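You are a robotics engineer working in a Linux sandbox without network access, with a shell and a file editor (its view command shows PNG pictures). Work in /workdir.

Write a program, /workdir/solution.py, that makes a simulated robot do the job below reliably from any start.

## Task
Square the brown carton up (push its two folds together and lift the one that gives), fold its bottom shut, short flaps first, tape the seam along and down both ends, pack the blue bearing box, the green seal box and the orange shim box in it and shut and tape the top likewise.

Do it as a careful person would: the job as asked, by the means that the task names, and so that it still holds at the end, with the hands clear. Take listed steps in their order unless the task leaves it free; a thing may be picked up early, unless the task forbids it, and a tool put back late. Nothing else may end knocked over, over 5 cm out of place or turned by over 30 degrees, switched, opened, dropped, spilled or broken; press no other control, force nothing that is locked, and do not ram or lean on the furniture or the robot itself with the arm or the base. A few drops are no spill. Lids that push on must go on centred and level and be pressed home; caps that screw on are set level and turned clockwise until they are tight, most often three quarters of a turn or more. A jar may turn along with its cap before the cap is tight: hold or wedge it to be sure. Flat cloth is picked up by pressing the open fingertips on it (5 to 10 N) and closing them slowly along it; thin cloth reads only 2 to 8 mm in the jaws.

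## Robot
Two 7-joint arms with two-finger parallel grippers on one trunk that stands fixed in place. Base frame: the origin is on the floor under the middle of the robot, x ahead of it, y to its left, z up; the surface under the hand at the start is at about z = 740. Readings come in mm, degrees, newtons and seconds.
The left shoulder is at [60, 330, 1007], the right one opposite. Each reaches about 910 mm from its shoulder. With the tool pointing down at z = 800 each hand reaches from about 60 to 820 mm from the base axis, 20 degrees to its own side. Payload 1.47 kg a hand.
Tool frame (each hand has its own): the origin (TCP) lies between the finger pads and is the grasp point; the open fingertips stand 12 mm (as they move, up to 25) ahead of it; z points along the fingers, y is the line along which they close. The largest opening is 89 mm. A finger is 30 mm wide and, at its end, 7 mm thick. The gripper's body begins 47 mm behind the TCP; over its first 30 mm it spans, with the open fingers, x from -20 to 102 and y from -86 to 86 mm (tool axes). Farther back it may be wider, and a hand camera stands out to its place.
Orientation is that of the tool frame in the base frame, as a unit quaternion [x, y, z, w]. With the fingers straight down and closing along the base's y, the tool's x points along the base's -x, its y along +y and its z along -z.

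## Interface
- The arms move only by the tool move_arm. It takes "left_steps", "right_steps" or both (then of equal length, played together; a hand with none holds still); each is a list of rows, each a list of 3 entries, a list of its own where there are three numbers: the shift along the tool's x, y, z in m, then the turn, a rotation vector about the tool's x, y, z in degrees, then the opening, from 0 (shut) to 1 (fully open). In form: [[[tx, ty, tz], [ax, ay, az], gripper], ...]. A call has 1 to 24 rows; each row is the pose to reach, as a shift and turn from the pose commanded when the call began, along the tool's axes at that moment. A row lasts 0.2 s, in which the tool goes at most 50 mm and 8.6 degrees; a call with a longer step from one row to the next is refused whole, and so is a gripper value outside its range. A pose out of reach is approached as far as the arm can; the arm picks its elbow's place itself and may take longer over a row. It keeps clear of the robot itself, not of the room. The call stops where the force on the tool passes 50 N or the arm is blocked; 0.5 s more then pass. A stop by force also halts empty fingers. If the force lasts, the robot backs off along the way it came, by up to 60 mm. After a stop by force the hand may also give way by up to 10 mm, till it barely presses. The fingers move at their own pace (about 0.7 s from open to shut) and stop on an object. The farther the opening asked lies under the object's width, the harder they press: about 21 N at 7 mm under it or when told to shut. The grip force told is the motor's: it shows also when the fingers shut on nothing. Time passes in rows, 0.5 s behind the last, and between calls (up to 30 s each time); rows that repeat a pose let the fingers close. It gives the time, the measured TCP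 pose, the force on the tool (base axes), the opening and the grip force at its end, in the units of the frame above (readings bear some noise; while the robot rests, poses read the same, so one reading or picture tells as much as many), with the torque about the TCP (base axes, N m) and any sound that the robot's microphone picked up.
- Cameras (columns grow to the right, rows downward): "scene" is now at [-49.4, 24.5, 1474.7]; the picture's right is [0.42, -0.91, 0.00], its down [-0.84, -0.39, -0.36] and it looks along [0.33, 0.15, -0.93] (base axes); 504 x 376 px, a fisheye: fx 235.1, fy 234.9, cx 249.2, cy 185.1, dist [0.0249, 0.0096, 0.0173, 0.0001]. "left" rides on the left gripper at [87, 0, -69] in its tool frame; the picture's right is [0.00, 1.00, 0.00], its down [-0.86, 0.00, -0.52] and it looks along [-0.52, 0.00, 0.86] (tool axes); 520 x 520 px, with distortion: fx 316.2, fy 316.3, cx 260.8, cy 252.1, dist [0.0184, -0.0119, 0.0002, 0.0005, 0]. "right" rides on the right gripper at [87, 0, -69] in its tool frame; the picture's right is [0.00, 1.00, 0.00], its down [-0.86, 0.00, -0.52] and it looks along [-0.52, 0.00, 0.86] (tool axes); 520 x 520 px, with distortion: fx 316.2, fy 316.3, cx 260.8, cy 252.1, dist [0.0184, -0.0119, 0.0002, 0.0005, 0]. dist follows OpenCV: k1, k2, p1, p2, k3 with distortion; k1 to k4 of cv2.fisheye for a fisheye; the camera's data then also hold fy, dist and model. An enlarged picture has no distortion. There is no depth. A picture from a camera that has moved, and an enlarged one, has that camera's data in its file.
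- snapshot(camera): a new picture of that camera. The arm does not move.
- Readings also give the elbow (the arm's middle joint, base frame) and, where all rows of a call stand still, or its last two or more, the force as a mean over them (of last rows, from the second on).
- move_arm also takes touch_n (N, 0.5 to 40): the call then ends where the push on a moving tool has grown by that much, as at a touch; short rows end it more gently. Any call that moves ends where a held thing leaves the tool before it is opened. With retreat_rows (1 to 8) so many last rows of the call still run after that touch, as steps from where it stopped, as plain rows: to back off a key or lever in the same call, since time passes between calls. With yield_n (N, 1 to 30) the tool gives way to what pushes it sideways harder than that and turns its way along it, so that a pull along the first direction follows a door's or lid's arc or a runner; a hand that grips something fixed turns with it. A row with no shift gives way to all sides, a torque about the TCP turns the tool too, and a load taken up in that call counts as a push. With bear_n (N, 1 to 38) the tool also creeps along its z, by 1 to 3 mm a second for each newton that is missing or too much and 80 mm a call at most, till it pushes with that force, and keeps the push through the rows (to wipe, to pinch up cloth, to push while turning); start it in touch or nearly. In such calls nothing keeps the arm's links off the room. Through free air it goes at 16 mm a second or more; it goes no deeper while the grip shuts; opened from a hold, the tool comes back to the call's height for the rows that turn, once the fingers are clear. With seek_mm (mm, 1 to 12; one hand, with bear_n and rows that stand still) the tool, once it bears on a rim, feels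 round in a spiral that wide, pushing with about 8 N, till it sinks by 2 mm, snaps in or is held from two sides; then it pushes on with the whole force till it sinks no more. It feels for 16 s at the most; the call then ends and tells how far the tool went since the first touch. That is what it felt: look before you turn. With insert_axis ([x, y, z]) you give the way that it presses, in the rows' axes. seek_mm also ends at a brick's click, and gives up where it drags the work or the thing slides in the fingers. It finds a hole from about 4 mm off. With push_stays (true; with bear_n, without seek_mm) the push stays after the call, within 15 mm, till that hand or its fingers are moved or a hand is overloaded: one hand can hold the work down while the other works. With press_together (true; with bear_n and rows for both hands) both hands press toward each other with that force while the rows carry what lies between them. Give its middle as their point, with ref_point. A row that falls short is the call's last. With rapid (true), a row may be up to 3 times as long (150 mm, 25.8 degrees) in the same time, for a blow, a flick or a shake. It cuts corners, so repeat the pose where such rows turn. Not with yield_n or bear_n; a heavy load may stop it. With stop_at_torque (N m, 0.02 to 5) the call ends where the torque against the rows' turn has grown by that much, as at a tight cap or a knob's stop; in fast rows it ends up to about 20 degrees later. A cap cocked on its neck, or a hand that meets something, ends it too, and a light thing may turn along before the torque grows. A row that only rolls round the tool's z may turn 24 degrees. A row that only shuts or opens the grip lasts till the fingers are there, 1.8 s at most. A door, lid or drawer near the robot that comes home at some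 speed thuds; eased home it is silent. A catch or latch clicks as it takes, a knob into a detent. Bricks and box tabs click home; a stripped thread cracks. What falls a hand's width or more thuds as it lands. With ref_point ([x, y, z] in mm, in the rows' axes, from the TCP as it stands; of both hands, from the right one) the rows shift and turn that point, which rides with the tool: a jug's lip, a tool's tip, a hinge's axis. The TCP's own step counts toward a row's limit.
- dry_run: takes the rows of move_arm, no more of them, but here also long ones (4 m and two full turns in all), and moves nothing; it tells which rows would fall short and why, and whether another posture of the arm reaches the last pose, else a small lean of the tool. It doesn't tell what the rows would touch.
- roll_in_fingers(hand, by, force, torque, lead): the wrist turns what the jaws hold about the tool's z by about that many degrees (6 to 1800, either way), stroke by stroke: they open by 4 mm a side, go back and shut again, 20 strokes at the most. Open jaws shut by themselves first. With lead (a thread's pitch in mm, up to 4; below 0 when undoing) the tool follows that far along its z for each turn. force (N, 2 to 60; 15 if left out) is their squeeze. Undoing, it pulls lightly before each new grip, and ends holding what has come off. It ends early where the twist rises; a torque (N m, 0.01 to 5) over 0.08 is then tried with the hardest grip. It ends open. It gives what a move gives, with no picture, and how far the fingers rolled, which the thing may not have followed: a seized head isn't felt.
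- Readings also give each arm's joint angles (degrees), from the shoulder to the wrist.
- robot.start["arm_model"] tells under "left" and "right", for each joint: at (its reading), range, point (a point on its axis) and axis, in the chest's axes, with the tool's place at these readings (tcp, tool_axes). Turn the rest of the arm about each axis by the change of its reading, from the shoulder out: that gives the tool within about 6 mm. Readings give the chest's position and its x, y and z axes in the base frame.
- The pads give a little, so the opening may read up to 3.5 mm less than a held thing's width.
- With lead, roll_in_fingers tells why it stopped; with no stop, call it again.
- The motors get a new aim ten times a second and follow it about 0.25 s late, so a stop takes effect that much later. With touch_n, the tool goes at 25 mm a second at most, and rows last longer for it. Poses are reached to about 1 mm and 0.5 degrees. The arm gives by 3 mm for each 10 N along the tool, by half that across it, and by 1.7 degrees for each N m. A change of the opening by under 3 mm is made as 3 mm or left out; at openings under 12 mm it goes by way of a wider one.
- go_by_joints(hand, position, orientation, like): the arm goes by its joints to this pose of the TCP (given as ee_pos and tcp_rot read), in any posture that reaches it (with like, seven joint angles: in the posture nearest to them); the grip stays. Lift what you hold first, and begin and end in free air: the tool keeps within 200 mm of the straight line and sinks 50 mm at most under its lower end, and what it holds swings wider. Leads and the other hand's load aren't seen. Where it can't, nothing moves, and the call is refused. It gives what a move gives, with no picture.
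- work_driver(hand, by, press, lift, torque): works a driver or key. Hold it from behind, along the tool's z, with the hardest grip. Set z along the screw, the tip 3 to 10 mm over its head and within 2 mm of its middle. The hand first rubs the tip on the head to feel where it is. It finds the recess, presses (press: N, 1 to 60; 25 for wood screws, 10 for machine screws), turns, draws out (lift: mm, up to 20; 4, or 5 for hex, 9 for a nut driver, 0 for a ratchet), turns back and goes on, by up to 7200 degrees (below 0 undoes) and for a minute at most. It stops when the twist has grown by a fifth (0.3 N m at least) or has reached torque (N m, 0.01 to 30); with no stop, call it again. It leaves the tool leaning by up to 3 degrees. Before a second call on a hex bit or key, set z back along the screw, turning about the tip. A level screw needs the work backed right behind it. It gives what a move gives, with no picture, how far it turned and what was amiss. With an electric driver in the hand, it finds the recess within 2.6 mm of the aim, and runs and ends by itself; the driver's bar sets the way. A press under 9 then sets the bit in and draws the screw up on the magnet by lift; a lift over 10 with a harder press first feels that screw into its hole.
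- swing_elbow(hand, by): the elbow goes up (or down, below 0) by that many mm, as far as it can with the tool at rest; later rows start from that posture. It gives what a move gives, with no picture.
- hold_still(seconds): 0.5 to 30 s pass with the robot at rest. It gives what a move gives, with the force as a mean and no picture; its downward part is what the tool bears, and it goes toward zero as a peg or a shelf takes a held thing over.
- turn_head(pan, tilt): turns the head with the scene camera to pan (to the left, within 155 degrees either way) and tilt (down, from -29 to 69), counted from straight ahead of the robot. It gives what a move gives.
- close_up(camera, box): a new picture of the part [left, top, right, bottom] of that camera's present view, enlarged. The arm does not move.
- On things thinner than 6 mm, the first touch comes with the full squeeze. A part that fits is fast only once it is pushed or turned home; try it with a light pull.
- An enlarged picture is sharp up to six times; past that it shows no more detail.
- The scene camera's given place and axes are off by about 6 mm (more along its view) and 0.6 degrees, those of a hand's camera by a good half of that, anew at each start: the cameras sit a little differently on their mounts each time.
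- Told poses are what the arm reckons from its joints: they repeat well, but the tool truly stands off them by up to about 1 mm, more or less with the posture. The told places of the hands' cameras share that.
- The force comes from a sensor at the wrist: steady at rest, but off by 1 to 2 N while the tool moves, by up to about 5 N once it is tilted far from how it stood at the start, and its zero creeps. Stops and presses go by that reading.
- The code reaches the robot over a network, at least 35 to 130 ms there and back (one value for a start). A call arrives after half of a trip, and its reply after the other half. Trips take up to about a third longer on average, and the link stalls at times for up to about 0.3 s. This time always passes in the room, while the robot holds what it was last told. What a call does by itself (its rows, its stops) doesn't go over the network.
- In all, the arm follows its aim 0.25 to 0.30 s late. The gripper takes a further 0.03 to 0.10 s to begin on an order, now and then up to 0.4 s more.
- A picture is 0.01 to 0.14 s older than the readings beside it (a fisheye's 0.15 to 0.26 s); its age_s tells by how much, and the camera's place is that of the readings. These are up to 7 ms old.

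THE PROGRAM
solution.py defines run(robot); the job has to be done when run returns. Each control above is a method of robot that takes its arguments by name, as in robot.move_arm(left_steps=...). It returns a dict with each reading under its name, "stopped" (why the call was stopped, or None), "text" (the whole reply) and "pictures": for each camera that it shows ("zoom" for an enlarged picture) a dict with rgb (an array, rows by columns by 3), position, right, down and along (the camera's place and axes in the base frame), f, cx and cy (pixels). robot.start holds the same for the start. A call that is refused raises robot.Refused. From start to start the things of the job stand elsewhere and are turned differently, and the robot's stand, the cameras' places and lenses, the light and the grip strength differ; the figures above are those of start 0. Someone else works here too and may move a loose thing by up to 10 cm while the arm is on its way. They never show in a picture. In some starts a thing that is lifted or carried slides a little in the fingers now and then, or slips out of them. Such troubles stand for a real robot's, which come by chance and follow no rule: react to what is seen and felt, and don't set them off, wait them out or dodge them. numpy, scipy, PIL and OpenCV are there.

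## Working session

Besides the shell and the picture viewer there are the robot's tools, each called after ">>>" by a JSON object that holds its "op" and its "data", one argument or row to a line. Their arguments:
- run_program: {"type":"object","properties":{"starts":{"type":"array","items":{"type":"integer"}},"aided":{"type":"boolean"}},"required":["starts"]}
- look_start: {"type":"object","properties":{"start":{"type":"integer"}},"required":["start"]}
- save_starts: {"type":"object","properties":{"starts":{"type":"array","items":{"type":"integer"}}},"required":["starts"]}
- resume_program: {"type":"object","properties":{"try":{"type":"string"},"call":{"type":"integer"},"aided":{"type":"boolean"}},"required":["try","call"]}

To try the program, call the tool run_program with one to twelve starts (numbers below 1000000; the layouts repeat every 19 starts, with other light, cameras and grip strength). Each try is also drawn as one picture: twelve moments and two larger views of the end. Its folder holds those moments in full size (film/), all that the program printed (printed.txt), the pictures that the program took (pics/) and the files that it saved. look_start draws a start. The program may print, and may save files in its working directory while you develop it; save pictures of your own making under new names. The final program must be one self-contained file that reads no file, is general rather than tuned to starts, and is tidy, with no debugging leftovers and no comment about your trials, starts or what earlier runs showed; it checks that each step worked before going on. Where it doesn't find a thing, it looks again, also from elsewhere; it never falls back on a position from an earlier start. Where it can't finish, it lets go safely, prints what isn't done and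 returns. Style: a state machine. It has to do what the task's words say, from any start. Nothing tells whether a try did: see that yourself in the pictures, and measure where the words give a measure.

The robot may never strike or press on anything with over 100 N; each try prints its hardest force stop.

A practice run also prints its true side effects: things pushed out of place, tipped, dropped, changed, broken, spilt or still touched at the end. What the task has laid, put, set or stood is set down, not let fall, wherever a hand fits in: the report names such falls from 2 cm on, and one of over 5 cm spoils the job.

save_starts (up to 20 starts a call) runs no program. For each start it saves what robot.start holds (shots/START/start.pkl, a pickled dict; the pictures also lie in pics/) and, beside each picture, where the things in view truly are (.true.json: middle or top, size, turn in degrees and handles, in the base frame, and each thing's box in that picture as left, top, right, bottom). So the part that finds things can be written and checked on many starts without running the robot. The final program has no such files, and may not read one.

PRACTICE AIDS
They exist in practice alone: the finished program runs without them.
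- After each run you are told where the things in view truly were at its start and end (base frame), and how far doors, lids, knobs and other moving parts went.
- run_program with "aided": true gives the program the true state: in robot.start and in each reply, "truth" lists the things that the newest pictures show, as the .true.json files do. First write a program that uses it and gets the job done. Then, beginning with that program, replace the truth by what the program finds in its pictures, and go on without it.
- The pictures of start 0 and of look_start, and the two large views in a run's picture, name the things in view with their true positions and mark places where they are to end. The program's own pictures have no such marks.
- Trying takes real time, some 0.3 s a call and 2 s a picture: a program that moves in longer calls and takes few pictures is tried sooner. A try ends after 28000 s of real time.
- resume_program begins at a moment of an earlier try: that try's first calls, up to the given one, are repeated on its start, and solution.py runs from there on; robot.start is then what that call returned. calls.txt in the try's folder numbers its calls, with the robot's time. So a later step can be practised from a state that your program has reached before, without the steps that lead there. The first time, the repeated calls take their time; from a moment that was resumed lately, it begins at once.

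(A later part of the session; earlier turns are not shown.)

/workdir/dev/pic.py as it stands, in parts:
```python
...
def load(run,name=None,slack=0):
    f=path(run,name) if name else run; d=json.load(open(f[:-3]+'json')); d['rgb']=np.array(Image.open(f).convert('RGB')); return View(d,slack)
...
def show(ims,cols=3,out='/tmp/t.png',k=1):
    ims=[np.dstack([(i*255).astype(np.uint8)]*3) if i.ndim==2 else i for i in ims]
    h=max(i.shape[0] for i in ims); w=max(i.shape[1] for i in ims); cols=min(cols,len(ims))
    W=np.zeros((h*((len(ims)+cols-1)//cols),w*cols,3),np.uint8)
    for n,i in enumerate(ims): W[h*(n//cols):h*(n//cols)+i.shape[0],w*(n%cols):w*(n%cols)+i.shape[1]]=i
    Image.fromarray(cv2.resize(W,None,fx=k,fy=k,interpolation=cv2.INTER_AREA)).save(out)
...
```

```bash
cd /workdir; cat src/b_view.py src/c_sight.py
```

```text
# ---------------------------------------------------------------- pictures

def ramp(value, low, high):
    return np.clip((value - low) / (high - low), 0, 1).astype(np.float32)


class View:
    """A picture with its camera, and its colours against the table's grey."""

    def __init__(self, picture, slack=0.0):
        self.rgb = picture["rgb"]
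        self.slack = slack      # how far a thing's size may seem off in it
        self.position = np.array(picture["position"], float)
        self.axes = np.column_stack([picture["right"], picture["down"], picture["along"]])
        self.focal = np.array([picture["f"], picture.get("fy", picture["f"])], float)
        self.centre = np.array([picture["cx"], picture["cy"]], float)
        self.fisheye = picture.get("model") == "fisheye"
        self.dist = np.array(picture.get("dist", np.zeros(5)), float)
        light = np.log(cv2.GaussianBlur(self.rgb.astype(np.float32), (0, 0), 0.8) + 10)
        tint = light[..., ::2] - light[..., 1:2]
        usable, grey = tint[::4, ::4][(light[::4, ::4, 1] > 4) & (light[::4, ::4, 1] < 5.55)], np.zeros(2)
        for radius in (0.22, 0.12, 0.07, 0.05):
            near = usable[np.linalg.norm(usable - grey, axis=1) < radius]
            grey = np.median(near, axis=0) if len(near) > 100 else grey
        self.light, self.red, self.blue = light.mean(axis=2), tint[..., 0] - grey[0], tint[..., 1] - grey[1]

    def project(self, points):
        local = (points - self.position) @ self.axes
        n = local[..., :2] / np.maximum(local[..., 2:], 10)
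        r, k = np.linalg.norm(n, axis=-1, keepdims=True) + 1e-9, self.dist
        if self.fisheye:
            t = np.arctan(r)
            n = n / r * t * (1 + k[0] * t ** 2 + k[1] * t ** 4 + k[2] * t ** 6 + k[3] * t ** 8)
        else:
            r2 = np.minimum(r * r, 2.5)
            n = n * (1 + k[0] * r2 + k[1] * r2 * r2)
        return n * self.focal + self.centre

    def on_level(self, pixels, z):
        K = np.array([[self.focal[0], 0, self.centre[0]], [0, self.focal[1], self.centre[1]], [0, 0, 1]])
        undistort = cv2.fisheye.undistortPoints if self.fisheye else cv2.undistortPoints
        n = undistort(np.asarray(pixels, float).reshape(-1, 1, 2), K, self.dist)[:, 0]
        rays = np.c_[n, np.ones(len(n))] @ self.axes.T
        return self.position + rays * (z - self.position[2]) / np.minimum(rays[:, 2:], -1e-3)

    def scale(self, point):
        """Pixels to the mm at a point."""
        return self.focal[0] / max(50, (point - self.position) @ self.axes[:, 2])

    def shows(self, pixels):
        return ((pixels > 1) & (pixels < np.array(self.rgb.shape[1::-1]) - 2)).all(axis=-1)

    def mask(self, colour):
        """From 0 to 1 for each pixel: how surely it has one of the COLOURS."""
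        hues, strengths = np.degrees(np.arctan2(self.blue, self.red)), np.hypot(self.red, self.blue)
        return np.max([ramp(strengths, weak, strong) * ramp(np.abs(wrap(hues - hue)), spread + 6, spread)
                       for hue, spread, weak, strong in COLOURS[colour]], axis=0)


def sample(image, pixels):
    flat = pixels.reshape(-1, pixels.shape[-2], 2).astype(np.float32)
    return cv2.remap(image, flat, None, cv2.INTER_LINEAR, borderMode=cv2.BORDER_REPLICATE).reshape(pixels.shape[:-1])


def block(xs, ys, zs):
    return np.array([(x, y, z) for x in xs for y in ys for z in zs], float)


def disc(x, y, radius, zs):
    return np.array([(x + radius * cos(a), y + radius * sin(a), z) for a in range(0, 360, 15) for z in zs])


def posed(points, poses):
    """Points of a model, set at each of the poses (x, y, z, yaw)."""
    poses = np.asarray(poses, float)[..., None, :]
    c, s = np.cos(np.radians(poses[..., 3])), np.sin(np.radians(poses[..., 3]))
    x, y, z = points.T
    return np.stack([c * x - s * y, s * x + c * y, z + 0 * c], axis=-1) + poses[..., :3]


def outline(view, solids, pose):
    """Model points on the rim of what convex solids cover in a picture, and the outward directions there."""
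    cover = np.zeros(view.rgb.shape[:2], np.float32)
    points, normals = [], []
    for solid in solids:
        shape = view.project(posed(solid, pose))
        hull = cv2.convexHull(shape.astype(np.float32), returnPoints=False)[:, 0]
        cv2.fillConvexPoly(cover, np.round(shape[hull] * 8).astype(np.int32), 1, shift=3)
        for a, b in zip(hull, np.roll(hull, -1)):
            side = shape[b] - shape[a]
            count = min(40, round(np.linalg.norm(side) / 4))
            points += [solid[a] + (solid[b] - solid[a]) * (i + 0.5) / count for i in range(count)]
            normals += [unit([side[1], -side[0]]) for _ in range(count)]
    if not points:
        return np.zeros((0, 3)), np.zeros((0, 2))
    points, normals = np.array(points), np.array(normals)
    beyond = view.project(posed(points, pose)) + 3 * normals
    keep = view.shows(beyond) & (sample(cover, beyond) < 0.5)
    return points[keep], normals[keep]


def fit(sights, solids, pose, span, rounds=5):
    """Moves a model, within `span` of a pose (x, y, z, yaw), till its outline lies on the rim of the masks.

    sights are pairs of a view and a mask. Returns the pose and how well it fits, from 0 to 1.
    """
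    pose, span = np.array(pose, float), np.array(span, float)
    grid = np.array(np.meshgrid(*[np.linspace(-1, 1, 7) if s else [0] for s in span])).reshape(4, -1).T
    quality = 0.0
    for _ in range(rounds):
        poses = pose + grid * span
        total, count = np.zeros(len(poses)), 0
        for view, mask in sights:
            points, normals = outline(view, solids, pose)
            if len(points):
                gap = max(1.5, max(span[0] / 3, view.slack) * view.scale(pose[:3]))
                soft, pixels = cv2.GaussianBlur(mask, (0, 0), gap / 2), view.project(posed(points, poses))
                total += (sample(soft, pixels - normals * gap) - sample(soft, pixels + normals * gap)).sum(axis=1)
                count += len(points)
        if count < 8:
            return pose, 0.0
        pose, quality, span = poses[total.argmax()], total.max() / count, span / 2.2
    return pose, quality


def blobs(mask, join):
    """The convex hulls of a mask's patches, largest first; patches nearer than `join` pixels count as one."""
    solid = cv2.morphologyEx((mask > 0.5).astype(np.uint8), cv2.MORPH_CLOSE, np.ones((join, join), np.uint8))
    contours = cv2.findContours(solid, cv2.RETR_EXTERNAL, cv2.CHAIN_APPROX_NONE)[0]
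    return sorted((cv2.convexHull(c)[:, 0] for c in contours if len(c) > 8), key=cv2.contourArea, reverse=True)


# ---------------------------------------------------------------- the things

# hue, its spread, and the strengths between which a pixel comes to count
COLOURS = {"brown": [(-59, 9, 0.08, 0.26)], "red": [(-8, 14, 0.25, 0.5)],
           "blue": [(125, 22, 0.1, 0.3)], "green": [(-148, 22, 0.1, 0.3)],
           "orange": [(-35, 9, 0.15, 0.3), (-46, 8, 0.5, 0.7)]}
BOX_SIZES = {"green": (75, 58, 20), "orange": (70, 48, 24), "blue": (56, 56, 36)}
Box = namedtuple("Box", "x y yaw size")

# The carton, in axes with x along its length.  Flat, its printed side lies toward +x.
LENGTH, WIDTH, WALL, LONG_FLAP, SHORT_FLAP, CARD = 226.0, 156.0, 96.0, 76.0, 68.0, 3.0
FLAT_LENGTH, FLAT_WIDTH = 370.0, WALL + 2 * LONG_FLAP
FLAT = [block((-182, 32), (-124, 124), (1, 3)), block((-32, 182), (-124, 124), (5, 9)),
        block((-182, 182), (-117, 117), (3, 7))]
SLEEVE = [block((-111, 111), (-117, 117), (2, WIDTH - 3)), block((-107, 107), (-124, 124), (1, 3)),
          block((-107, 107), (-124, 124), (WIDTH - 5, WIDTH - 3))]
LYING = [solid + np.outer(solid[:, 2] - WIDTH / 2, (0.1, 0, 0)) for solid in SLEEVE]      # it springs back askew
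ON_ITS_SIDE = [np.minimum(solid, (math.inf, WALL / 2 + 5, math.inf)) for solid in SLEEVE]      # its bottom shut

# The tape gun on its side, in axes with x toward its nose.
HUB, HANDLE_Y, HANDLE_WIDTH, GUN_MIDDLE = (36.5, 9.4), -17.5, 21.4, 29.0
GUN = [disc(*HUB, 36.5, [53]),
       block((-152, -23), (HANDLE_Y - HANDLE_WIDTH / 2, HANDLE_Y + HANDLE_WIDTH / 2), (16.5, 41.5))]
FINGERS = [block((-14, 14.5), (side * 44.6, side * 51), (-8, 11)) for side in (1, -1)]


def standing(hinge, short, long):
    """The carton with its upper hinges at a height and its upper flaps folded in by these angles."""
    solids = [block((-LENGTH / 2, LENGTH / 2), (-WIDTH / 2, WIDTH / 2), (4, hinge - TABLE))]
    for side in (1, -1):
        solids.append(np.array([(side * (LENGTH / 2 - r * sin(short) - t), y, hinge - TABLE + r * cos(short))
                                for r in (0, SHORT_FLAP) for y in (-73, 73) for t in (0, CARD)]))
        solids.append(np.array([(x, side * (WIDTH / 2 - r * sin(long) - t), hinge - TABLE + r * cos(long))
                                for r in (0, LONG_FLAP) for x in (-110, 110) for t in (0, CARD)]))
    return solids


def cuboid(size):
    return block((-size[0] / 2, size[0] / 2), (-size[1] / 2, size[1] / 2), (0, size[2]))


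def on_table(place):
    return place.x, place.y, TABLE, place.yaw


def in_reach(point):
    return 200 < point[0] < 880 and -680 < point[1] < 480


def patches(view, colour, height, least, most):
    """(hull, middle) of each patch of a colour on the table whose area (mm squared) lies within the bounds."""
    found = []
    for hull in blobs(view.mask(colour), max(3, round(7 * view.scale(view.on_level(view.centre, TABLE)[0])))):
        ground = view.on_level(hull, TABLE + height)
        moments = cv2.moments(ground[:, :2].astype(np.float32))
        if least < moments["m00"] < most:
            middle = np.array([moments["m10"], moments["m01"]]) / moments["m00"]
            if in_reach(middle):
                found.append((hull, middle))
    return found


def best_fit(sights, solids, starts, span):
    """(Place, quality) of the best fit from several starting places."""
    rough = max((fit(sights, solids, on_table(start), span, 2) for start in starts), key=lambda result: result[1])
    pose, quality = fit(sights, solids, rough[0], np.array(span) / 2, 5)
    return Place(pose[0], pose[1], wrap(pose[3])), quality


def find_box(view, colour, gun=None):
    """The box of a colour, upright or fallen on a side, or None."""
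    a, b, c = BOX_SIZES[colour]
    best, best_quality = None, 0.5
    for hull, middle in patches(view, colour, c / 2, 0.3 * a * b, 3.5 * a * b)[:4]:
        if gun and apart(middle, gun) < 150:
            continue
        mask = cv2.fillConvexPoly(np.zeros(view.rgb.shape[:2], np.float32), hull, 1)
        mask = np.maximum(mask, view.mask(colour) * cv2.dilate(mask, np.ones((5, 5))))
        for size, doubt in (((a, b, c), 0.0), ((a, c, b), 0.12), ((b, c, a), 0.12)):
            if best_quality + doubt < 0.85:
                starts = [Place(*middle, yaw) for yaw in range(0, 180, 30)]
                place, quality = best_fit([(view, mask)], [cuboid(size)], starts, (14, 14, 0, 16))
                if quality - doubt > best_quality:
                    best, best_quality = Box(*place, size), quality - doubt
    return best


def find_gun(view):
    """The tape gun lying on its side, by its red hub and handle, or None."""
    sights = [(view, view.mask("red"))]
    best, best_quality = None, 0.4
    for _, middle in patches(view, "red", 53, 1500, 7000)[:3]:
        starts = [Place(*(middle - posed(np.array([[*HUB, 0]]), (0, 0, 0, yaw))[0, :2]), yaw)
                  for yaw in range(-180, 180, 12)]
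        starts = [start for start in starts
                  if view.shows(view.project(posed(GUN[1], on_table(start)).mean(axis=0)))] or starts
        place, quality = best_fit(sights, GUN, starts, (12, 12, 0, 8))
        if quality > best_quality:
            best, best_quality = place, quality
    return best


def find_flat(view):
    """The flat carton, or None.  Its print tells its ends apart."""
    area = FLAT_LENGTH * FLAT_WIDTH
    for _, middle in patches(view, "brown", 5, 0.5 * area, 2 * area)[:1]:
        starts = [Place(*middle, yaw) for yaw in range(0, 180, 15)]
        place, quality = best_fit([(view, view.mask("brown"))], FLAT, starts, (45, 45, 0, 9))
        if quality > 0.45:
            panel = block(range(20, 160, 3), range(-30, 31, 3), [9])
            ends = [place._replace(yaw=wrap(place.yaw + turn)) for turn in (0, 180)]
            return max(ends, key=lambda end: sample(view.light, view.project(posed(panel, on_table(end)))).std())
    return None


def find_erected(view, solids, near):
    """The carton in the shape of these solids, somewhere near a place, or None."""
    starts = [Place(near.x + x, near.y + y, near.yaw + turn)
              for x in range(-120, 121, 60) for y in range(-120, 121, 60) for turn in (-50, -25, 0, 25, 50)]
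    place, quality = best_fit([(view, view.mask("brown"))], solids, starts, (36, 36, 0, 14))
    return place if quality > 0.55 else None


def free_depth(view):
    """How far ahead the table's middle is free, up to the white leaflet that stands on it."""
    xs, ys = np.arange(450, 900, 5), np.arange(-260, 161, 5)
    pixels = view.project(block(xs, ys, [TABLE])).reshape(len(xs), len(ys), 2)
    light, plain = sample(view.light, pixels), sample(np.hypot(view.red, view.blue), pixels) < 0.15
    white = plain & (light > np.percentile(light[plain], 35) + 0.22)
    rows = np.flatnonzero(cv2.erode(white.astype(np.uint8), np.ones((1, 17), np.uint8), borderValue=0).any(axis=1))
    return xs[rows[0]] if len(rows) else xs[-1]


def handle_in_jaws(view, tool):
    """(along x, along z, pitch) of the gun's handle in the tool's axes, by how wide it looks; or None."""
    widths = view.mask("red")[:, 140:380].sum(axis=1)
    rows = np.arange(10, 280, 5)
    end = rows[-1] + np.argmax(widths[rows[-1]:] < 0.3 * widths[rows[-1]])
    if widths[rows].min() < 50 or end == rows[-1]:
        return None
    camera, down, along = np.array([view.position - tool.p, *view.axes.T[1:]]) @ tool.R
    rays = along + np.outer((np.r_[rows, end] - view.centre[1]) / view.focal[1], down)
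    points = camera + rays[:-1] * (view.focal[0] * HANDLE_WIDTH / widths[rows])[:, None]
    slope, z = np.polyfit(points[:, 0], points[:, 2], 1)
    depth = (z + slope * camera[0] - camera[2]) / (rays[-1, 2] - slope * rays[-1, 0])
    return np.array([camera[0] + rays[-1, 0] * depth, z, -math.degrees(math.atan(slope))])


def taped(view, place, top, end):
    """Whether tape, a stronger brown than the card, covers both flaps along half the seam and runs down that end."""
    tint = view.red - view.blue
    for xs, zs in ((end * np.arange(0, 106, 5), [top]), ([end * LENGTH / 2], top - np.arange(10, 41, 3))):
        strip, card = (sample(tint, view.project(posed(block(xs, ys, zs), (place.x, place.y, 0, place.yaw))))
                       for ys in ((-9, 9), (-55, 55)))
        if np.mean(strip > np.median(card) + 0.15) < 0.9:
            return False
    return True


class Eyes:
    """The three cameras, with what has been learned of how they sit."""

    def __init__(self, body):
        self.body = body
        self.mounts = {}                    # each hand camera's place in its tool's axes
        self.scene_error = np.zeros(3)
        self.wide = None

    def aim_head(self, pan, tilt):
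        self.body.call("turn_head", pan=pan, tilt=tilt)
        self.wide = View(self.body.call("snapshot", camera="scene")["pictures"]["scene"])

    def scene(self, x, y):
        """An enlarged picture of the table around a point."""
        size = np.array(self.wide.rgb.shape[1::-1])
        middle = np.clip(self.wide.project(np.array([x, y, TABLE])), 86, size - 86)
        box = [int(value + side * 85) for side in (-1, 1) for value in middle]
        view = View(self.body.call("close_up", camera="scene", box=box)["pictures"]["zoom"], slack=5)
        view.position -= self.scene_error
        return view

    def hand(self, hand, slack=0.0):
        """A hand camera's picture.  The first clear one of the open fingers tells where that camera sits."""
        view = View(self.body.call("snapshot", camera=hand)["pictures"][hand], slack)
        tool = self.body.measured(hand)
        if hand not in self.mounts and self.body.width(hand) > FULL_OPENING - 1:
            dark = ramp(view.light - np.median(view.light), -0.4, -1.1)
            pose, quality = fit([(view, dark)], [finger @ tool.R.T for finger in FINGERS], (*tool.p, 0), (9, 9, 9, 0), 7)
            if quality > 0.29:
                self.mounts[hand] = tool.R.T @ (view.position - pose[:3])
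        if hand in self.mounts:
            view.position = tool.p + tool.R @ self.mounts[hand]
        return view
```

```bash
cd /workdir; cat dev/build.py dev/lg.py dev/pic.py dev/ed.py; ls dev; ls runs | tail -5; ls runs/041*; ls runs/041*/*
```

```text
"""build.py [final] [resume=run:call] [stop=state:side]"""
import sys,glob,py_compile
s=''.join(open(f).read() for f in sorted(glob.glob('/workdir/src/[a-e]_*.py')))
A=dict((a.split('=')+[''])[:2] for a in sys.argv[1:])
if 'final' not in A:
    x=''
    if 'resume' in A:
        r,c=A['resume'].split(':'); d=glob.glob(f'/workdir/runs/{r}*')[0]
        x+=open('/workdir/dev/model.py').read()+'\nRESUME=%r; _N[0]=%s\n'%(open(f'{d}/state{c}.pkl','rb').read(),A.get('n',c))
    if 'stop' in A: x+='STOP=%r\n'%(tuple(A['stop'].split(':')),)
    if 'extra' in A: x+=open(A['extra']).read()
    s+=open('/workdir/dev/wrap.py').read().replace('#SETTINGS',x)
open('/workdir/solution.py','w').write(s); py_compile.compile('/workdir/solution.py',doraise=True)
"""lg.py [run] [from] [to] : the log, without joint angles unless q is given; 's' = states and findings only"""
import sys,glob,re
A=sys.argv[1:]; q='q' in A; s='s' in A; A=[a for a in A if a not in('q','s')]
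for d in sorted(glob.glob(f'/workdir/runs/{A[0]}*')):
    lo,hi=(int(A[1]) if len(A)>1 else 0),(int(A[2]) if len(A)>2 else 9999); print('==',d.split('/')[-1])
    for l in open(d+'/log.txt'):
        if not lo<=int(l.split()[0])<=hi: continue
        l=re.sub(r' +',' ',l.rstrip()).replace('right hand out of reach, approached as far as the arm can: row 1','') if ' sw ' in l else re.sub(r' +',' ',l.rstrip())
        if s and l.split()[1] in('mo','go','sw') and not re.search('WALL|limit|blocked|reach|meet',l): continue
        print((l if q else re.sub(r' q\([^)]*\)','',l))[:230])
import sys,json,glob,pickle; sys.path.insert(0,'/workdir/dev')
from PIL import Image
_s=''.join(open(f).read() for f in sorted(glob.glob('/workdir/src/[a-e]_*.py'))); open('/tmp/all.py','w').write(_s); exec(compile(_s,'/tmp/all.py','exec'))
def path(run,name): return glob.glob(f'/workdir/runs/{run}*/pics/{name}*.png')[0]
def load(run,name=None,slack=0):
    f=path(run,name) if name else run; d=json.load(open(f[:-3]+'json')); d['rgb']=np.array(Image.open(f).convert('RGB')); return View(d,slack)
def draw(view,solids,pose,im=None,col=(0,255,0)):
    im=view.rgb.copy() if im is None else im
    pts,_=outline(view,solids,np.array(pose,float))
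    if len(pts):
        for p in view.project(posed(pts,pose)): cv2.circle(im,tuple(int(round(x)) for x in p),1,col,-1)
    return im
def show(ims,cols=3,out='/tmp/t.png',k=1):
    ims=[np.dstack([(i*255).astype(np.uint8)]*3) if i.ndim==2 else i for i in ims]
    h=max(i.shape[0] for i in ims); w=max(i.shape[1] for i in ims); cols=min(cols,len(ims))
    W=np.zeros((h*((len(ims)+cols-1)//cols),w*cols,3),np.uint8)
    for n,i in enumerate(ims): W[h*(n//cols):h*(n//cols)+i.shape[0],w*(n%cols):w*(n%cols)+i.shape[1]]=i
    Image.fromarray(cv2.resize(W,None,fx=k,fy=k,interpolation=cv2.INTER_AREA)).save(out)
CAM=np.column_stack([[0,1,0],[-0.857,0,-0.515],[-0.515,0,0.857]])
def hand(run,name,slack=0):
    v=load(run,name,slack); d=glob.glob(f'/workdir/runs/{run}*')[0]
    f=max(glob.glob(d+'/state*.pkl'),key=lambda f:int(f.split('state')[-1][:-4])); m=pickle.load(open(f,'rb'))[2]
    R=v.axes@CAM.T; h=name.split('_')[1]
    if h in m: v.position=v.position+R@(m[h]-[87,0,-69])
    return v
def sub(f,a,b):
    f='/workdir/src/'+{'a':'a_base','b':'b_view','c':'c_sight','d':'d_poses','e':'e_job'}[f]+'.py'
    s=open(f).read(); assert s.count(a)==1,(f,a,s.count(a)); open(f,'w').write(s.replace(a,b))
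build.py
cam.py
e1.py
e2.py
e3.py
ed.py
fake.py
film.py
fl.py
gun.py
gun2.py
kin.py
last.sh
lay.py
lg.py
lib0.py
lib1.py
mk.sh
model.py
off.py
p0.py
p1.py
p2.py
pic.py
sq.py
sv.py
t.py
t10.py
t11.py
t12.py
t13.py
t2.py
t3.py
t4.py
t5.py
t6.py
t7.py
t8.py
t9.py
tile.py
tp.py
wrap.py
z_survey.py
037_start14
038_start14
039_start14
040_start14
041_start14
calls.txt
film
film.png
log.txt
pics
printed.txt
solution.py
state123.pkl
state175.pkl
state178.pkl
state200.pkl
state212.pkl
state229.pkl
state246.pkl
state263.pkl
state273.pkl
state279.pkl
state282.pkl
state302.pkl
state304.pkl
state322.pkl
state324.pkl
state342.pkl
runs/041_start14/calls.txt
runs/041_start14/film.png
runs/041_start14/log.txt
runs/041_start14/printed.txt
runs/041_start14/solution.py
runs/041_start14/state123.pkl
runs/041_start14/state175.pkl
runs/041_start14/state178.pkl
runs/041_start14/state200.pkl
runs/041_start14/state212.pkl
runs/041_start14/state229.pkl
runs/041_start14/state246.pkl
runs/041_start14/state263.pkl
runs/041_start14/state273.pkl
runs/041_start14/state279.pkl
runs/041_start14/state282.pkl
runs/041_start14/state302.pkl
runs/041_start14/state304.pkl
runs/041_start14/state322.pkl
runs/041_start14/state324.pkl
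runs/041_start14/state342.pkl

runs/041_start14/film:
00_166s.png
01_184s.png
02_220s.png
03_248s.png
04_276s.png
05_309s.png
06_365s.png
07_406s.png
08_451s.png
09_505s.png
10_590s.png
11_645s.png

runs/041_start14/pics:
151_right.json
151_right.png
153_scene.json
153_scene.png
158_right.json
158_right.png
163_right.json
163_right.png
170_right.json
170_right.png
215_left.json
215_left.png
216_right.json
216_right.png
229_left.json
229_left.png
230_right.json
230_right.png
242_left.json
242_left.png
243_right.json
243_right.png
255_left.json
255_left.png
256_right.json
256_right.png
261_left.json
261_left.png
275_left.json
275_left.png
276_right.json
276_right.png
281_left.json
281_left.png
292_left.json
292_left.png
293_right.json
293_right.png
299_left.json
299_left.png
312_left.json
312_left.png
313_right.json
313_right.png
322_left.json
322_left.png
323_right.json
323_right.png
332_left.json
332_left.png
333_right.json
333_right.png
338_zoom.json
338_zoom.png
340_left.json
340_left.png
341_right.json
341_right.png
344_zoom.json
344_zoom.png
347_left.json
347_left.png
348_right.json
348_right.png
351_zoom.json
351_zoom.png
355_left.json
355_left.png
356_right.json
356_right.png
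360_zoom.json
360_zoom.png
362_left.json
362_left.png
363_right.json
363_right.png
366_zoom.json
366_zoom.png
368_left.json
368_left.png
369_right.json
369_right.png
373_zoom.json
373_zoom.png
377_left.json
377_left.png
378_right.json
378_right.png
381_zoom.json
381_zoom.png
383_left.json
383_left.png
384_right.json
384_right.png
388_zoom.json
388_zoom.png
390_left.json
390_left.png
391_right.json
391_right.png
394_zoom.json
394_zoom.png
```

```bash
cd /workdir; cat dev/wrap.py; python3 dev/lg.py 041 255 282; cat runs/041*/printed.txt | tail -30
```

```text
# ================= development wrapper
import pickle as _pk, traceback as _tb
_LOG=open('log.txt','w',buffering=1); _T={}; _N=[0]
def log(*a): print(_N[0],*a,file=_LOG)
def _r(v): return '('+','.join('%d'%round(x) for x in v)+')'
_call=Body.call
def _call2(s,name,**k):
    try: r=_call(s,name,**k)
    finally: _N[0]+=1
    for t in r.get('truth',[]): _T[t['name']]=t
    if name in('move_arm','go_by_joints','swing_elbow'):
        hs=[h for h in HANDS if h+'_steps' in k or k.get('hand')==h]
        w=s.arms['left'].elbow_out(s.joints('left'))
        log('   ',name[:2],*[h[0]+_r(s.measured(h).p)+' F'+_r(s.force(h))+' w%.0f'%s.width(h)+' q'+_r(s.joints(h)) for h in hs],'WALL%d'%w if w>406 else '',(r['stopped'] or '')[:70],r.get('heard') or '',*[l.strip()[:110] for l in r['text'].split('\n') if 'out of reach' in l or 'would meet' in l])
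    return r
Body.call=_call2
def _truth():
    c=_T.get('brown carton'); b=_T.get('brown carton back wall'); o=''
    if c and b: o='C'+_r((np.array(c['centre'])+b['centre'])/2)+' %d/%d'%(c['yaw'],c['tilt'])
    return o+' '+' '.join(n.split()[2][0]+n.split()[3][0].upper()+'%d'%t['now'] for n,t in sorted(_T.items()) if 'now' in t and abs(t['now'])>1.5 and n.split()[2:4] not in(['back','wall'],['right','wall']))
_bf=best_fit; _last=[None]
def best_fit(*a):
    _last[0]=_bf(*a); return _last[0]
_ofe=Job.outline_from_ends
def _ofe2(s,solids,place):
    r=_ofe(s,solids,place); log('  see',_r(place),'->',_r(_last[0][0]),'%.2f'%_last[0][1],_truth()); return r
Job.outline_from_ends=_ofe2
def _wrapfind(f,name):
    def g(view,*a):
        r=f(view,*a); t=next((t for n,t in _T.items() if n.startswith(name or a[0])),None)
        log('  find',name or a[0],r and _r(r[:3]),r and r[3:] or '',t and _r([*t['centre'],t['yaw'],t['tilt']])); return r
    return g
find_box=_wrapfind(find_box,None); find_gun=_wrapfind(find_gun,'red tape')
_hij=handle_in_jaws
def handle_in_jaws(*a):
    r=_hij(*a); log('  jaws',None if r is None else r.round(1)); return r
_KEEP=lambda j:{k:v for k,v in vars(j).items() if k not in('body','eyes')}
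class _Spy:
    def __init__(s,job): s.job=job
    def __getattr__(s,name):
        f=getattr(s.job,name)
        if not callable(f): return f
        def g():
            j=s.job; log('STATE',name,j.side,j.body.reply.get('clock'))
            st={k:(tuple(v) if isinstance(v,tuple) else {a:tuple(b) for a,b in v.items()} if isinstance(v,dict) else v) for k,v in _KEEP(j).items() if k!='way_back'}
            _pk.dump((name,st,j.eyes.mounts,j.eyes.scene_error),open('state%d.pkl'%_N[0],'wb'))
            if name==STOP[0] and j.side==STOP[1]: return 'done'
            try: return f()
            except Trouble as e: log('TROUBLE',e); raise
        return g
STOP=(None,None); RESUME=None
#SETTINGS
def run(robot):
    state='survey'
    if RESUME: robot.start['arm_model']=MODEL['arm_model']
    job=Job(robot)
    if RESUME:
        state,st,job.eyes.mounts,job.eyes.scene_error=_pk.loads(RESUME)
        for k,v in st.items(): setattr(job,k,{a:Box(*b) for a,b in v.items()} if k=='boxes' else Place(*v) if isinstance(v,tuple) and len(v)==3 else v)
        job.eyes.aim_head(0,50)
    work(_Spy(job),state); log('END',job.body.reply.get('clock'),job.eyes.mounts.keys())
== 041_start14
255 mo l(421,272,829) F(0,0,0) w67
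256 mo l(421,272,783) F(0,0,0) w67
257 mo l(421,272,784) F(1,0,0) w56
258 mo l(453,158,964) F(0,0,-3) w56
259 mo l(512,-48,932) F(0,0,-3) w56
260 mo l(512,-48,855) F(-1,1,-3) w56
261 mo l(512,-47,791) F(0,0,-2) w56 stopped in row 15 (left hand): the force on the tool changed by as muc
262 mo l(512,-47,791) F(0,1,0) w64
263 mo l(513,-48,985) F(0,0,0) w64
263 STATE pack top 458.6
263 STATE fold_short top 458.6
264 go l(490,184,941) F(0,0,0) w64
265 mo l(490,183,941) F(-1,0,0) w89 r(500,-243,941) F(1,0,0) w89
267 see (495,-30,-89) -> (496,-32,-90) 0.64 C(496,-32,790) -90/90 bB90 fB90 lB89 lW89 rB89
268 mo l(496,180,941) F(-1,0,0) w89 r(496,-244,942) F(0,0,0) w89
269 mo l(496,123,914) F(0,0,0) w26 r(495,-188,913) F(1,0,1) w27
270 mo l(496,40,882) F(1,2,3) w26 r(496,-104,882) F(2,-1,3) w27
271 mo l(496,46,827) F(0,-6,6) w26 r(495,-107,830) F(-1,10,12) w27
272 mo l(495,45,892) F(0,0,0) w26 r(495,-108,891) F(1,0,0) w27
273 mo l(496,45,961) F(0,0,0) w26 r(496,-109,961) F(1,0,0) w27
273 STATE fold_long top 480.0
274 mo l(496,182,941) F(0,0,0) w88 r(495,-246,941) F(0,0,0) w89
276 see (496,-32,-90) -> (496,-33,-90) 0.56 C(496,-32,790) -90/90 bB90 fB90 lB89 lT82 lW89 rB89 rT79
277 go r(496,-246,941) F(1,0,1) w89
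278 mo l(610,-32,921) F(0,0,0) w0 r(383,-34,920) F(0,0,1) w0
279 mo l(575,-21,923) F(5,-2,-1) w0 r(426,-30,917) F(-6,0,4) w2 stopped in row 12 (right hand): the force on the tool passed its limit
279 TROUBLE stopped in row 12 (right hand): the force on the tool passed its limit at 70 N (the readings are from after the stop); the commanded pose is now the measured one
279 STATE let_go top 490.0
280 mo l(579,-11,960) F(0,0,0) w0
281 mo r(421,-40,955) F(1,0,0) w0
282 mo l(580,-12,998) F(-1,0,0) w0 r(420,-40,999) F(0,0,0) w0
282 STATE fold_long top 494.4
fold_long: stopped in row 12 (right hand): the force on the tool passed its limit at 70 N (the readings are from after the stop); the commanded pose is now the measured one
fold_long: the carton does not stay where it is seen
fold_long: the carton does not stay where it is seen
fold_long: the carton does not stay where it is seen
Not done: the job stopped at 'fold_long', on the carton's top.
```

```bash
cd /workdir; python3 -c "
exec(open('dev/pic.py').read())
show([load('041',n).rgb for n in ['312_left','313_right','322_left','323_right','332_left','333_right']],3)"
```

```text
(no output)
```

View /tmp/t.png

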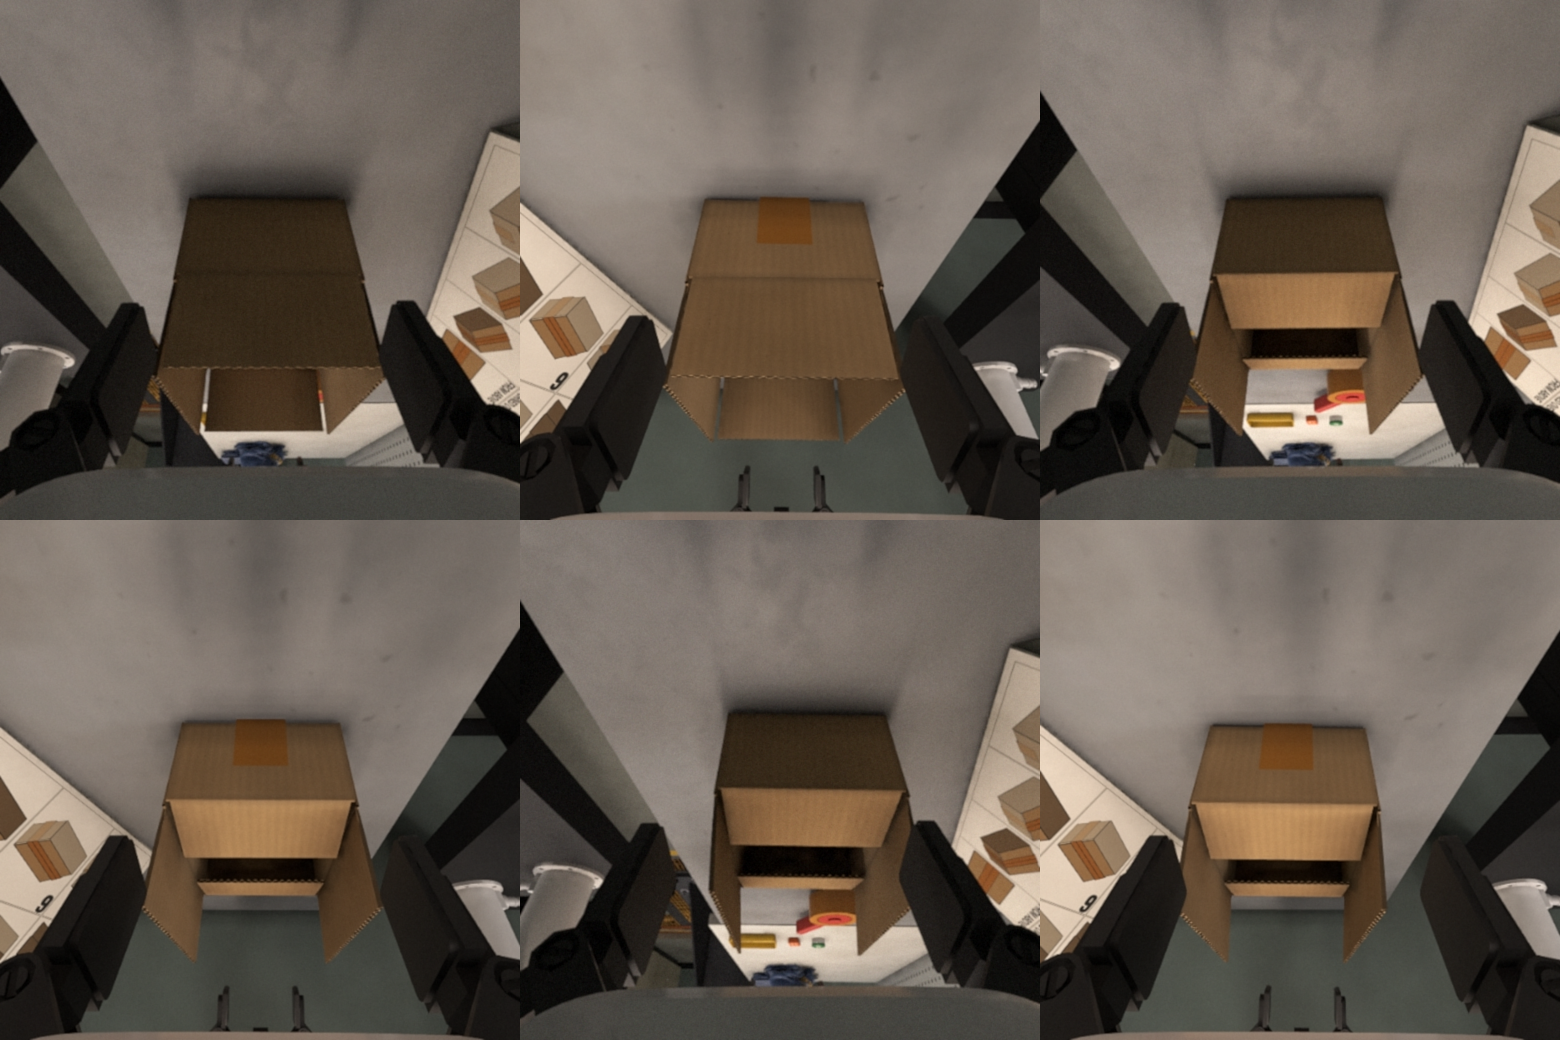

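```bash
cd /workdir; grep -n -A14 "STATE fold_short bottom" runs/03[5-7]*/log.txt | sed -E 's/ +/ /g; s/ q\([^)]*\)//g' | cut -c1-200 | tail -45; python3 dev/lg.py 041 212 262 | grep -v "mo l" ; python3 -c "
exec(open('dev/pic.py').read())
v=load('041','312_left'); im=np.clip(v.rgb[150:400,130:400].astype(float)*3,0,255).astype(np.uint8)
v=load('041','255_left'); im2=np.clip(v.rgb[150:400,130:400].astype(float)*3,0,255).astype(np.uint8)
v=load('041','215_left'); im3=np.clip(v.rgb[150:400,130:400].astype(float)*3,0,255).astype(np.uint8)
show([im,im2,im3],3,k=1.6)"
```

```text
runs/037_start14/log.txt:13:75 STATE fold_short bottom 120.7
runs/037_start14/log.txt-14-76 mo l(495,183,1013) F(0,0,-1) w89 r(495,-243,1012) F(0,0,0) w89 
runs/037_start14/log.txt-15-78 see (495,-30,-90) -> (494,-28,-89) 0.58 C(495,-30,864) -90/90 lW90
runs/037_start14/log.txt-16-79 mo l(489,185,1012) F(0,0,0) w89 r(498,-241,1012) F(0,0,0) w89 
runs/037_start14/log.txt-17-80 mo l(491,127,984) F(0,0,0) w26 r(497,-184,984) F(0,0,0) w26 
runs/037_start14/log.txt-18-81 mo l(493,44,953) F(0,2,2) w26 r(496,-99,954) F(1,-2,2) w26 
runs/037_start14/log.txt-19-82 mo l(493,53,895) F(0,-2,3) w26 r(495,-109,894) F(1,3,3) w27 
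runs/037_start14/log.txt-20-83 mo l(492,49,962) F(0,0,-1) w26 r(496,-104,962) F(0,0,0) w26 
runs/037_start14/log.txt-21-84 mo l(492,49,1033) F(0,0,0) w26 r(496,-104,1032) F(0,0,0) w26 
runs/037_start14/log.txt-22-84 STATE fold_long bottom 136.5
runs/037_start14/log.txt-23-85 mo l(490,185,1012) F(0,0,-1) w89 r(497,-241,1012) F(0,0,0) w88 
runs/037_start14/log.txt-24-87 see (494,-28,-89) -> (494,-26,-88) 0.65 C(495,-28,864) -89/90 lB84 lW89 rB87
runs/037_start14/log.txt-25-88 mo l(488,187,1012) F(0,0,-1) w89 r(502,-239,1012) F(0,0,0) w88 
runs/037_start14/log.txt-26-89 mo l(607,-21,992) F(0,0,-1) w0 r(381,-31,992) F(0,0,0) w0 
runs/037_start14/log.txt-27-90 mo l(523,-18,943) F(2,1,5) w0 r(468,-33,942) F(-1,0,7) w0 
== 041_start14
212 STATE pack top 351.5
215 see (495,-30,-90) -> (495,-29,-89) 0.59 C(496,-30,790) -90/90 bB90 fB90 lB89 lW89 rB89
217 mo r(430,-400,1150) F(0,0,0) w89
220 find green (598,270,84) ((75, 58, 20),) (598,271,750,84,0)
229 STATE pack top 385.4
230 go l(490,184,941) F(0,0,0) w66
233 see (495,-29,-89) -> (495,-29,-89) 0.58 C(496,-30,790) -90/90 bB90 fB90 lB89 lW89 rB89
235 mo r(430,-400,1150) F(0,0,0) w89
238 find orange (510,339,1) ((70, 48, 24),) (511,340,752,-180,0)
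246 STATE pack top 423.3
249 see (495,-29,-89) -> (495,-30,-89) 0.59 C(497,-32,790) -90/90 bB90 fB90 lB89 lW89 rB89
251 mo r(431,-400,1150) F(1,0,0) w89
252 go l(427,268,985) F(0,0,0) w89
254 find blue (409,273,-8) ((56, 56, 36),) (411,273,758,81,0)
```

View /tmp/t.png

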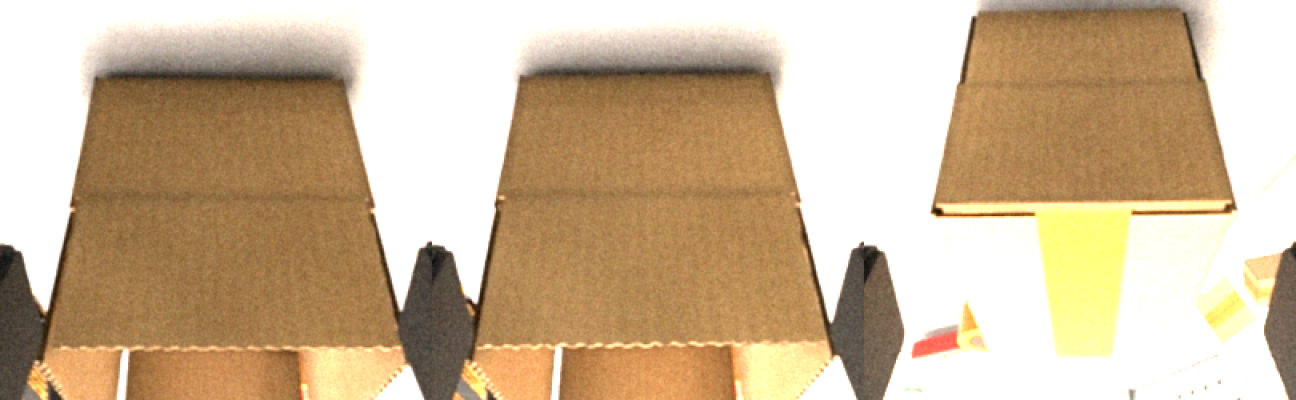

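```bash
cd /workdir; python3 dev/lg.py 041 120 178; echo; python3 dev/lg.py 040 128 180 | cut -c1-130 | head -70
```

```text
== 041_start14
123 STATE tape bottom 184.4
124 mo l(463,26,1026) F(0,0,0) w67
125 mo l(462,27,988) F(0,0,-1) w67
126 mo l(463,28,941) F(0,1,9) w48
127 mo r(564,-570,977) F(0,0,0) w89
128 find red tape (591,-481,60) None
129 mo r(586,-526,818) F(1,0,0) w45
130 mo r(586,-526,774) F(0,0,0) w45
131 mo r(586,-526,773) F(0,0,0) w22
132 jaws [-26. -8.6 6.7]
133 mo r(585,-527,773) F(1,1,0) w22
134 sw r(585,-527,773) F(0,0,0) w22 
135 mo r(588,-508,864) F(0,0,-4) w22
136 mo r(653,-307,1104) F(1,0,-4) w22
137 sw r(653,-307,1104) F(0,0,-4) w22 
138 jaws [-27.8 -7.9 6.9]
139 mo r(632,-270,974) F(1,0,-4) w22
140 mo r(625,-258,974) F(2,-3,-4) w22
141 mo r(624,-257,975) F(3,-4,-3) w22
142 mo r(623,-256,975) F(3,-5,-3) w22
143 mo r(622,-255,1007) F(4,-5,-4) w22 rip
144 mo r(621,-254,1028) F(4,-5,-4) w22 rip
145 mo r(610,-233,1062) F(2,-2,0) w22 rip
146 mo r(591,-201,1087) F(2,-2,-1) w22
147 mo r(572,-166,1101) F(0,-1,2) w22
148 mo r(533,-99,1110) F(1,-1,5) w22 rip, rip
149 mo r(506,-53,1110) F(1,-1,4) w22 rip, rip
150 mo l(461,29,950) F(0,0,-1) w47
151 mo l(504,214,1031) F(-1,0,-1) w44
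152 mo r(505,-51,1110) F(1,-1,4) w22
153 sw r(505,-51,1110) F(1,-1,4) w22 
154 mo r(479,-8,1110) F(0,-1,6) w22 rip
155 sw r(479,-8,1110) F(0,-1,6) w22 
156 mo r(452,40,1108) F(1,-1,5) w22 rip
157 sw r(452,40,1108) F(1,-1,5) w22 
158 mo r(418,99,1097) F(0,0,4) w22 rip, rip
159 sw r(418,99,1097) F(1,0,3) w22 
160 mo r(392,145,1080) F(1,-1,1) w22 rip
161 mo r(370,182,1055) F(-1,2,3) w22
162 mo l(515,70,956) F(-1,-1,-1) w44
163 mo l(516,70,941) F(-3,1,9) w45
164 mo r(362,198,1040) F(0,0,-3) w22
165 mo r(361,196,1026) F(-1,2,-3) w22
166 mo r(362,195,978) F(-1,3,-3) w22
167 mo r(389,149,1022) F(-2,4,-2) w22 snap
168 mo r(369,184,1020) F(0,0,-4) w22
169 mo l(503,213,1031) F(-1,0,-1) w44
170 mo r(651,-303,1107) F(1,0,-3) w22
171 sw r(651,-303,1107) F(0,-1,-4) w22 
172 mo r(590,-508,864) F(1,0,-4) w22
173 mo r(585,-527,774) F(1,0,-2) w22
174 mo r(585,-527,773) F(0,0,0) w45
175 mo r(585,-526,989) F(1,0,0) w45
175 STATE check_tape bottom 296.1
176 mo l(387,157,1013) F(1,0,0) w89 r(602,-211,1010) F(0,0,0) w89
178 see (494,-28,-60) -> (498,-28,-59) 0.68 C(499,-28,864) -59/90 bB90 fB90 lB90 lW89 rB90
178 STATE turn_upright bottom 298.7

== 040_start14
128 mo r(586,-526,773) F(0,0,0) w45
129 mo r(586,-526,773) F(1,0,0) w22
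130 jaws [-26.2 -8.4 6.7]
131 mo r(585,-528,773) F(0,0,0) w22
132 sw r(585,-528,773) F(0,0,0) w22 
133 mo r(589,-508,865) F(0,0,-4) w22
134 mo r(653,-309,1105) F(0,-1,-3) w22
135 sw r(653,-309,1106) F(0,0,-4) w22 
136 jaws [-27.8 -7.6 7. ]
137 mo r(632,-270,978) F(1,0,-4) w22
138 mo r(625,-259,979) F(2,-2,-4) w22
139 mo r(624,-258,1008) F(3,-3,-4) w22
140 mo r(624,-258,1029) F(3,-4,-4) w22 rip
141 mo r(611,-234,1061) F(1,-1,-3) w22 rip
142 mo r(593,-203,1089) F(0,0,-4) w22
143 mo r(592,-202,1087) F(0,0,-4) w22
144 mo r(592,-202,1087) F(1,-1,-2) w22
145 mo r(572,-167,1100) F(1,-1,4) w22
146 mo r(533,-99,1109) F(1,-1,6) w22 rip, rip
147 mo r(506,-53,1110) F(1,-1,5) w22 rip, rip
148 mo l(462,29,947) F(0,0,-1) w48 stopped in row 4 (left hand): the held thing left the tool; the comman
149 mo l(462,28,949) F(0,0,-1) w48
150 mo l(504,214,1031) F(0,0,0) w44
151 sw r(507,-53,1110) F(0,0,-3) w22 
152 mo r(482,-10,1110) F(0,-1,0) w22
153 mo r(482,-10,1110) F(0,-1,3) w22 rip
154 sw r(482,-10,1110) F(0,0,3) w22 
155 mo r(455,36,1107) F(1,-1,4) w22 rip
156 sw r(455,36,1107) F(1,-1,4) w22 
157 mo r(422,96,1096) F(1,-1,3) w22 rip
158 sw r(421,96,1097) F(1,0,3) w22 
159 mo r(394,145,1080) F(0,-1,1) w22 rip, rip
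160 mo l(516,70,956) F(-1,0,-1) w44
161 mo l(516,70,941) F(-3,1,9) w45
162 mo r(371,184,1053) F(-1,2,0) w22
163 mo r(362,201,1038) F(1,0,-4) w22
164 mo r(363,199,1024) F(-1,1,-4) w22
165 mo r(363,198,1024) F(-1,2,-4) w22
166 mo r(365,196,1024) F(-1,2,-4) w22
167 mo r(365,196,1025) F(-1,2,-4) w22
168 mo r(366,195,977) F(-2,4,-3) w22 rip
169 mo r(391,148,1021) F(-2,4,-1) w22 snap
170 mo r(375,179,1019) F(0,-1,-4) w22
171 mo l(503,213,1031) F(-1,0,-1) w44
172 mo r(655,-310,1103) F(1,0,-4) w22
173 sw r(655,-310,1103) F(0,0,-4) w22 
174 mo r(592,-506,867) F(0,0,-4) w22
175 mo r(588,-526,775) F(1,0,-4) w22
176 mo r(588,-525,775) F(0,0,0) w45
177 mo r(585,-526,989) F(0,0,0) w45
177 STATE check_tape bottom 299.4
178 mo l(387,156,1011) F(0,0,-1) w89 r(604,-210,1015) F(0,0,0) w89
180 see (494,-28,-60) -> (499,-30,-59) 0.69 C(499,-30,864) -59/90 bB90 fB90 lB89 lW89 rB89
180 STATE turn_upright bottom 302.0
180 END 302.0 dict_keys(['left', 'right'])
```

```bash
cd /workdir; ls runs/040*/pics | grep png | tr '\n' ' '; python3 -c "
exec(open('dev/pic.py').read())
import glob
fs=sorted(glob.glob('runs/040*/pics/*_left.png'))+sorted(glob.glob('runs/040*/pics/*_right.png'))
print(fs)
show([load('041','215_left').rgb,load('041','216_right').rgb]+[load(f).rgb for f in fs[:1]],3)"
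```

```text
134_scene.png 136_left.png 137_right.png 149_left.png 150_right.png 156_right.png 160_right.png 167_right.png 217_left.png 218_right.png ['runs/040_start14/pics/136_left.png', 'runs/040_start14/pics/149_left.png', 'runs/040_start14/pics/217_left.png', 'runs/040_start14/pics/137_right.png', 'runs/040_start14/pics/150_right.png', 'runs/040_start14/pics/156_right.png', 'runs/040_start14/pics/160_right.png', 'runs/040_start14/pics/167_right.png', 'runs/040_start14/pics/218_right.png']
```

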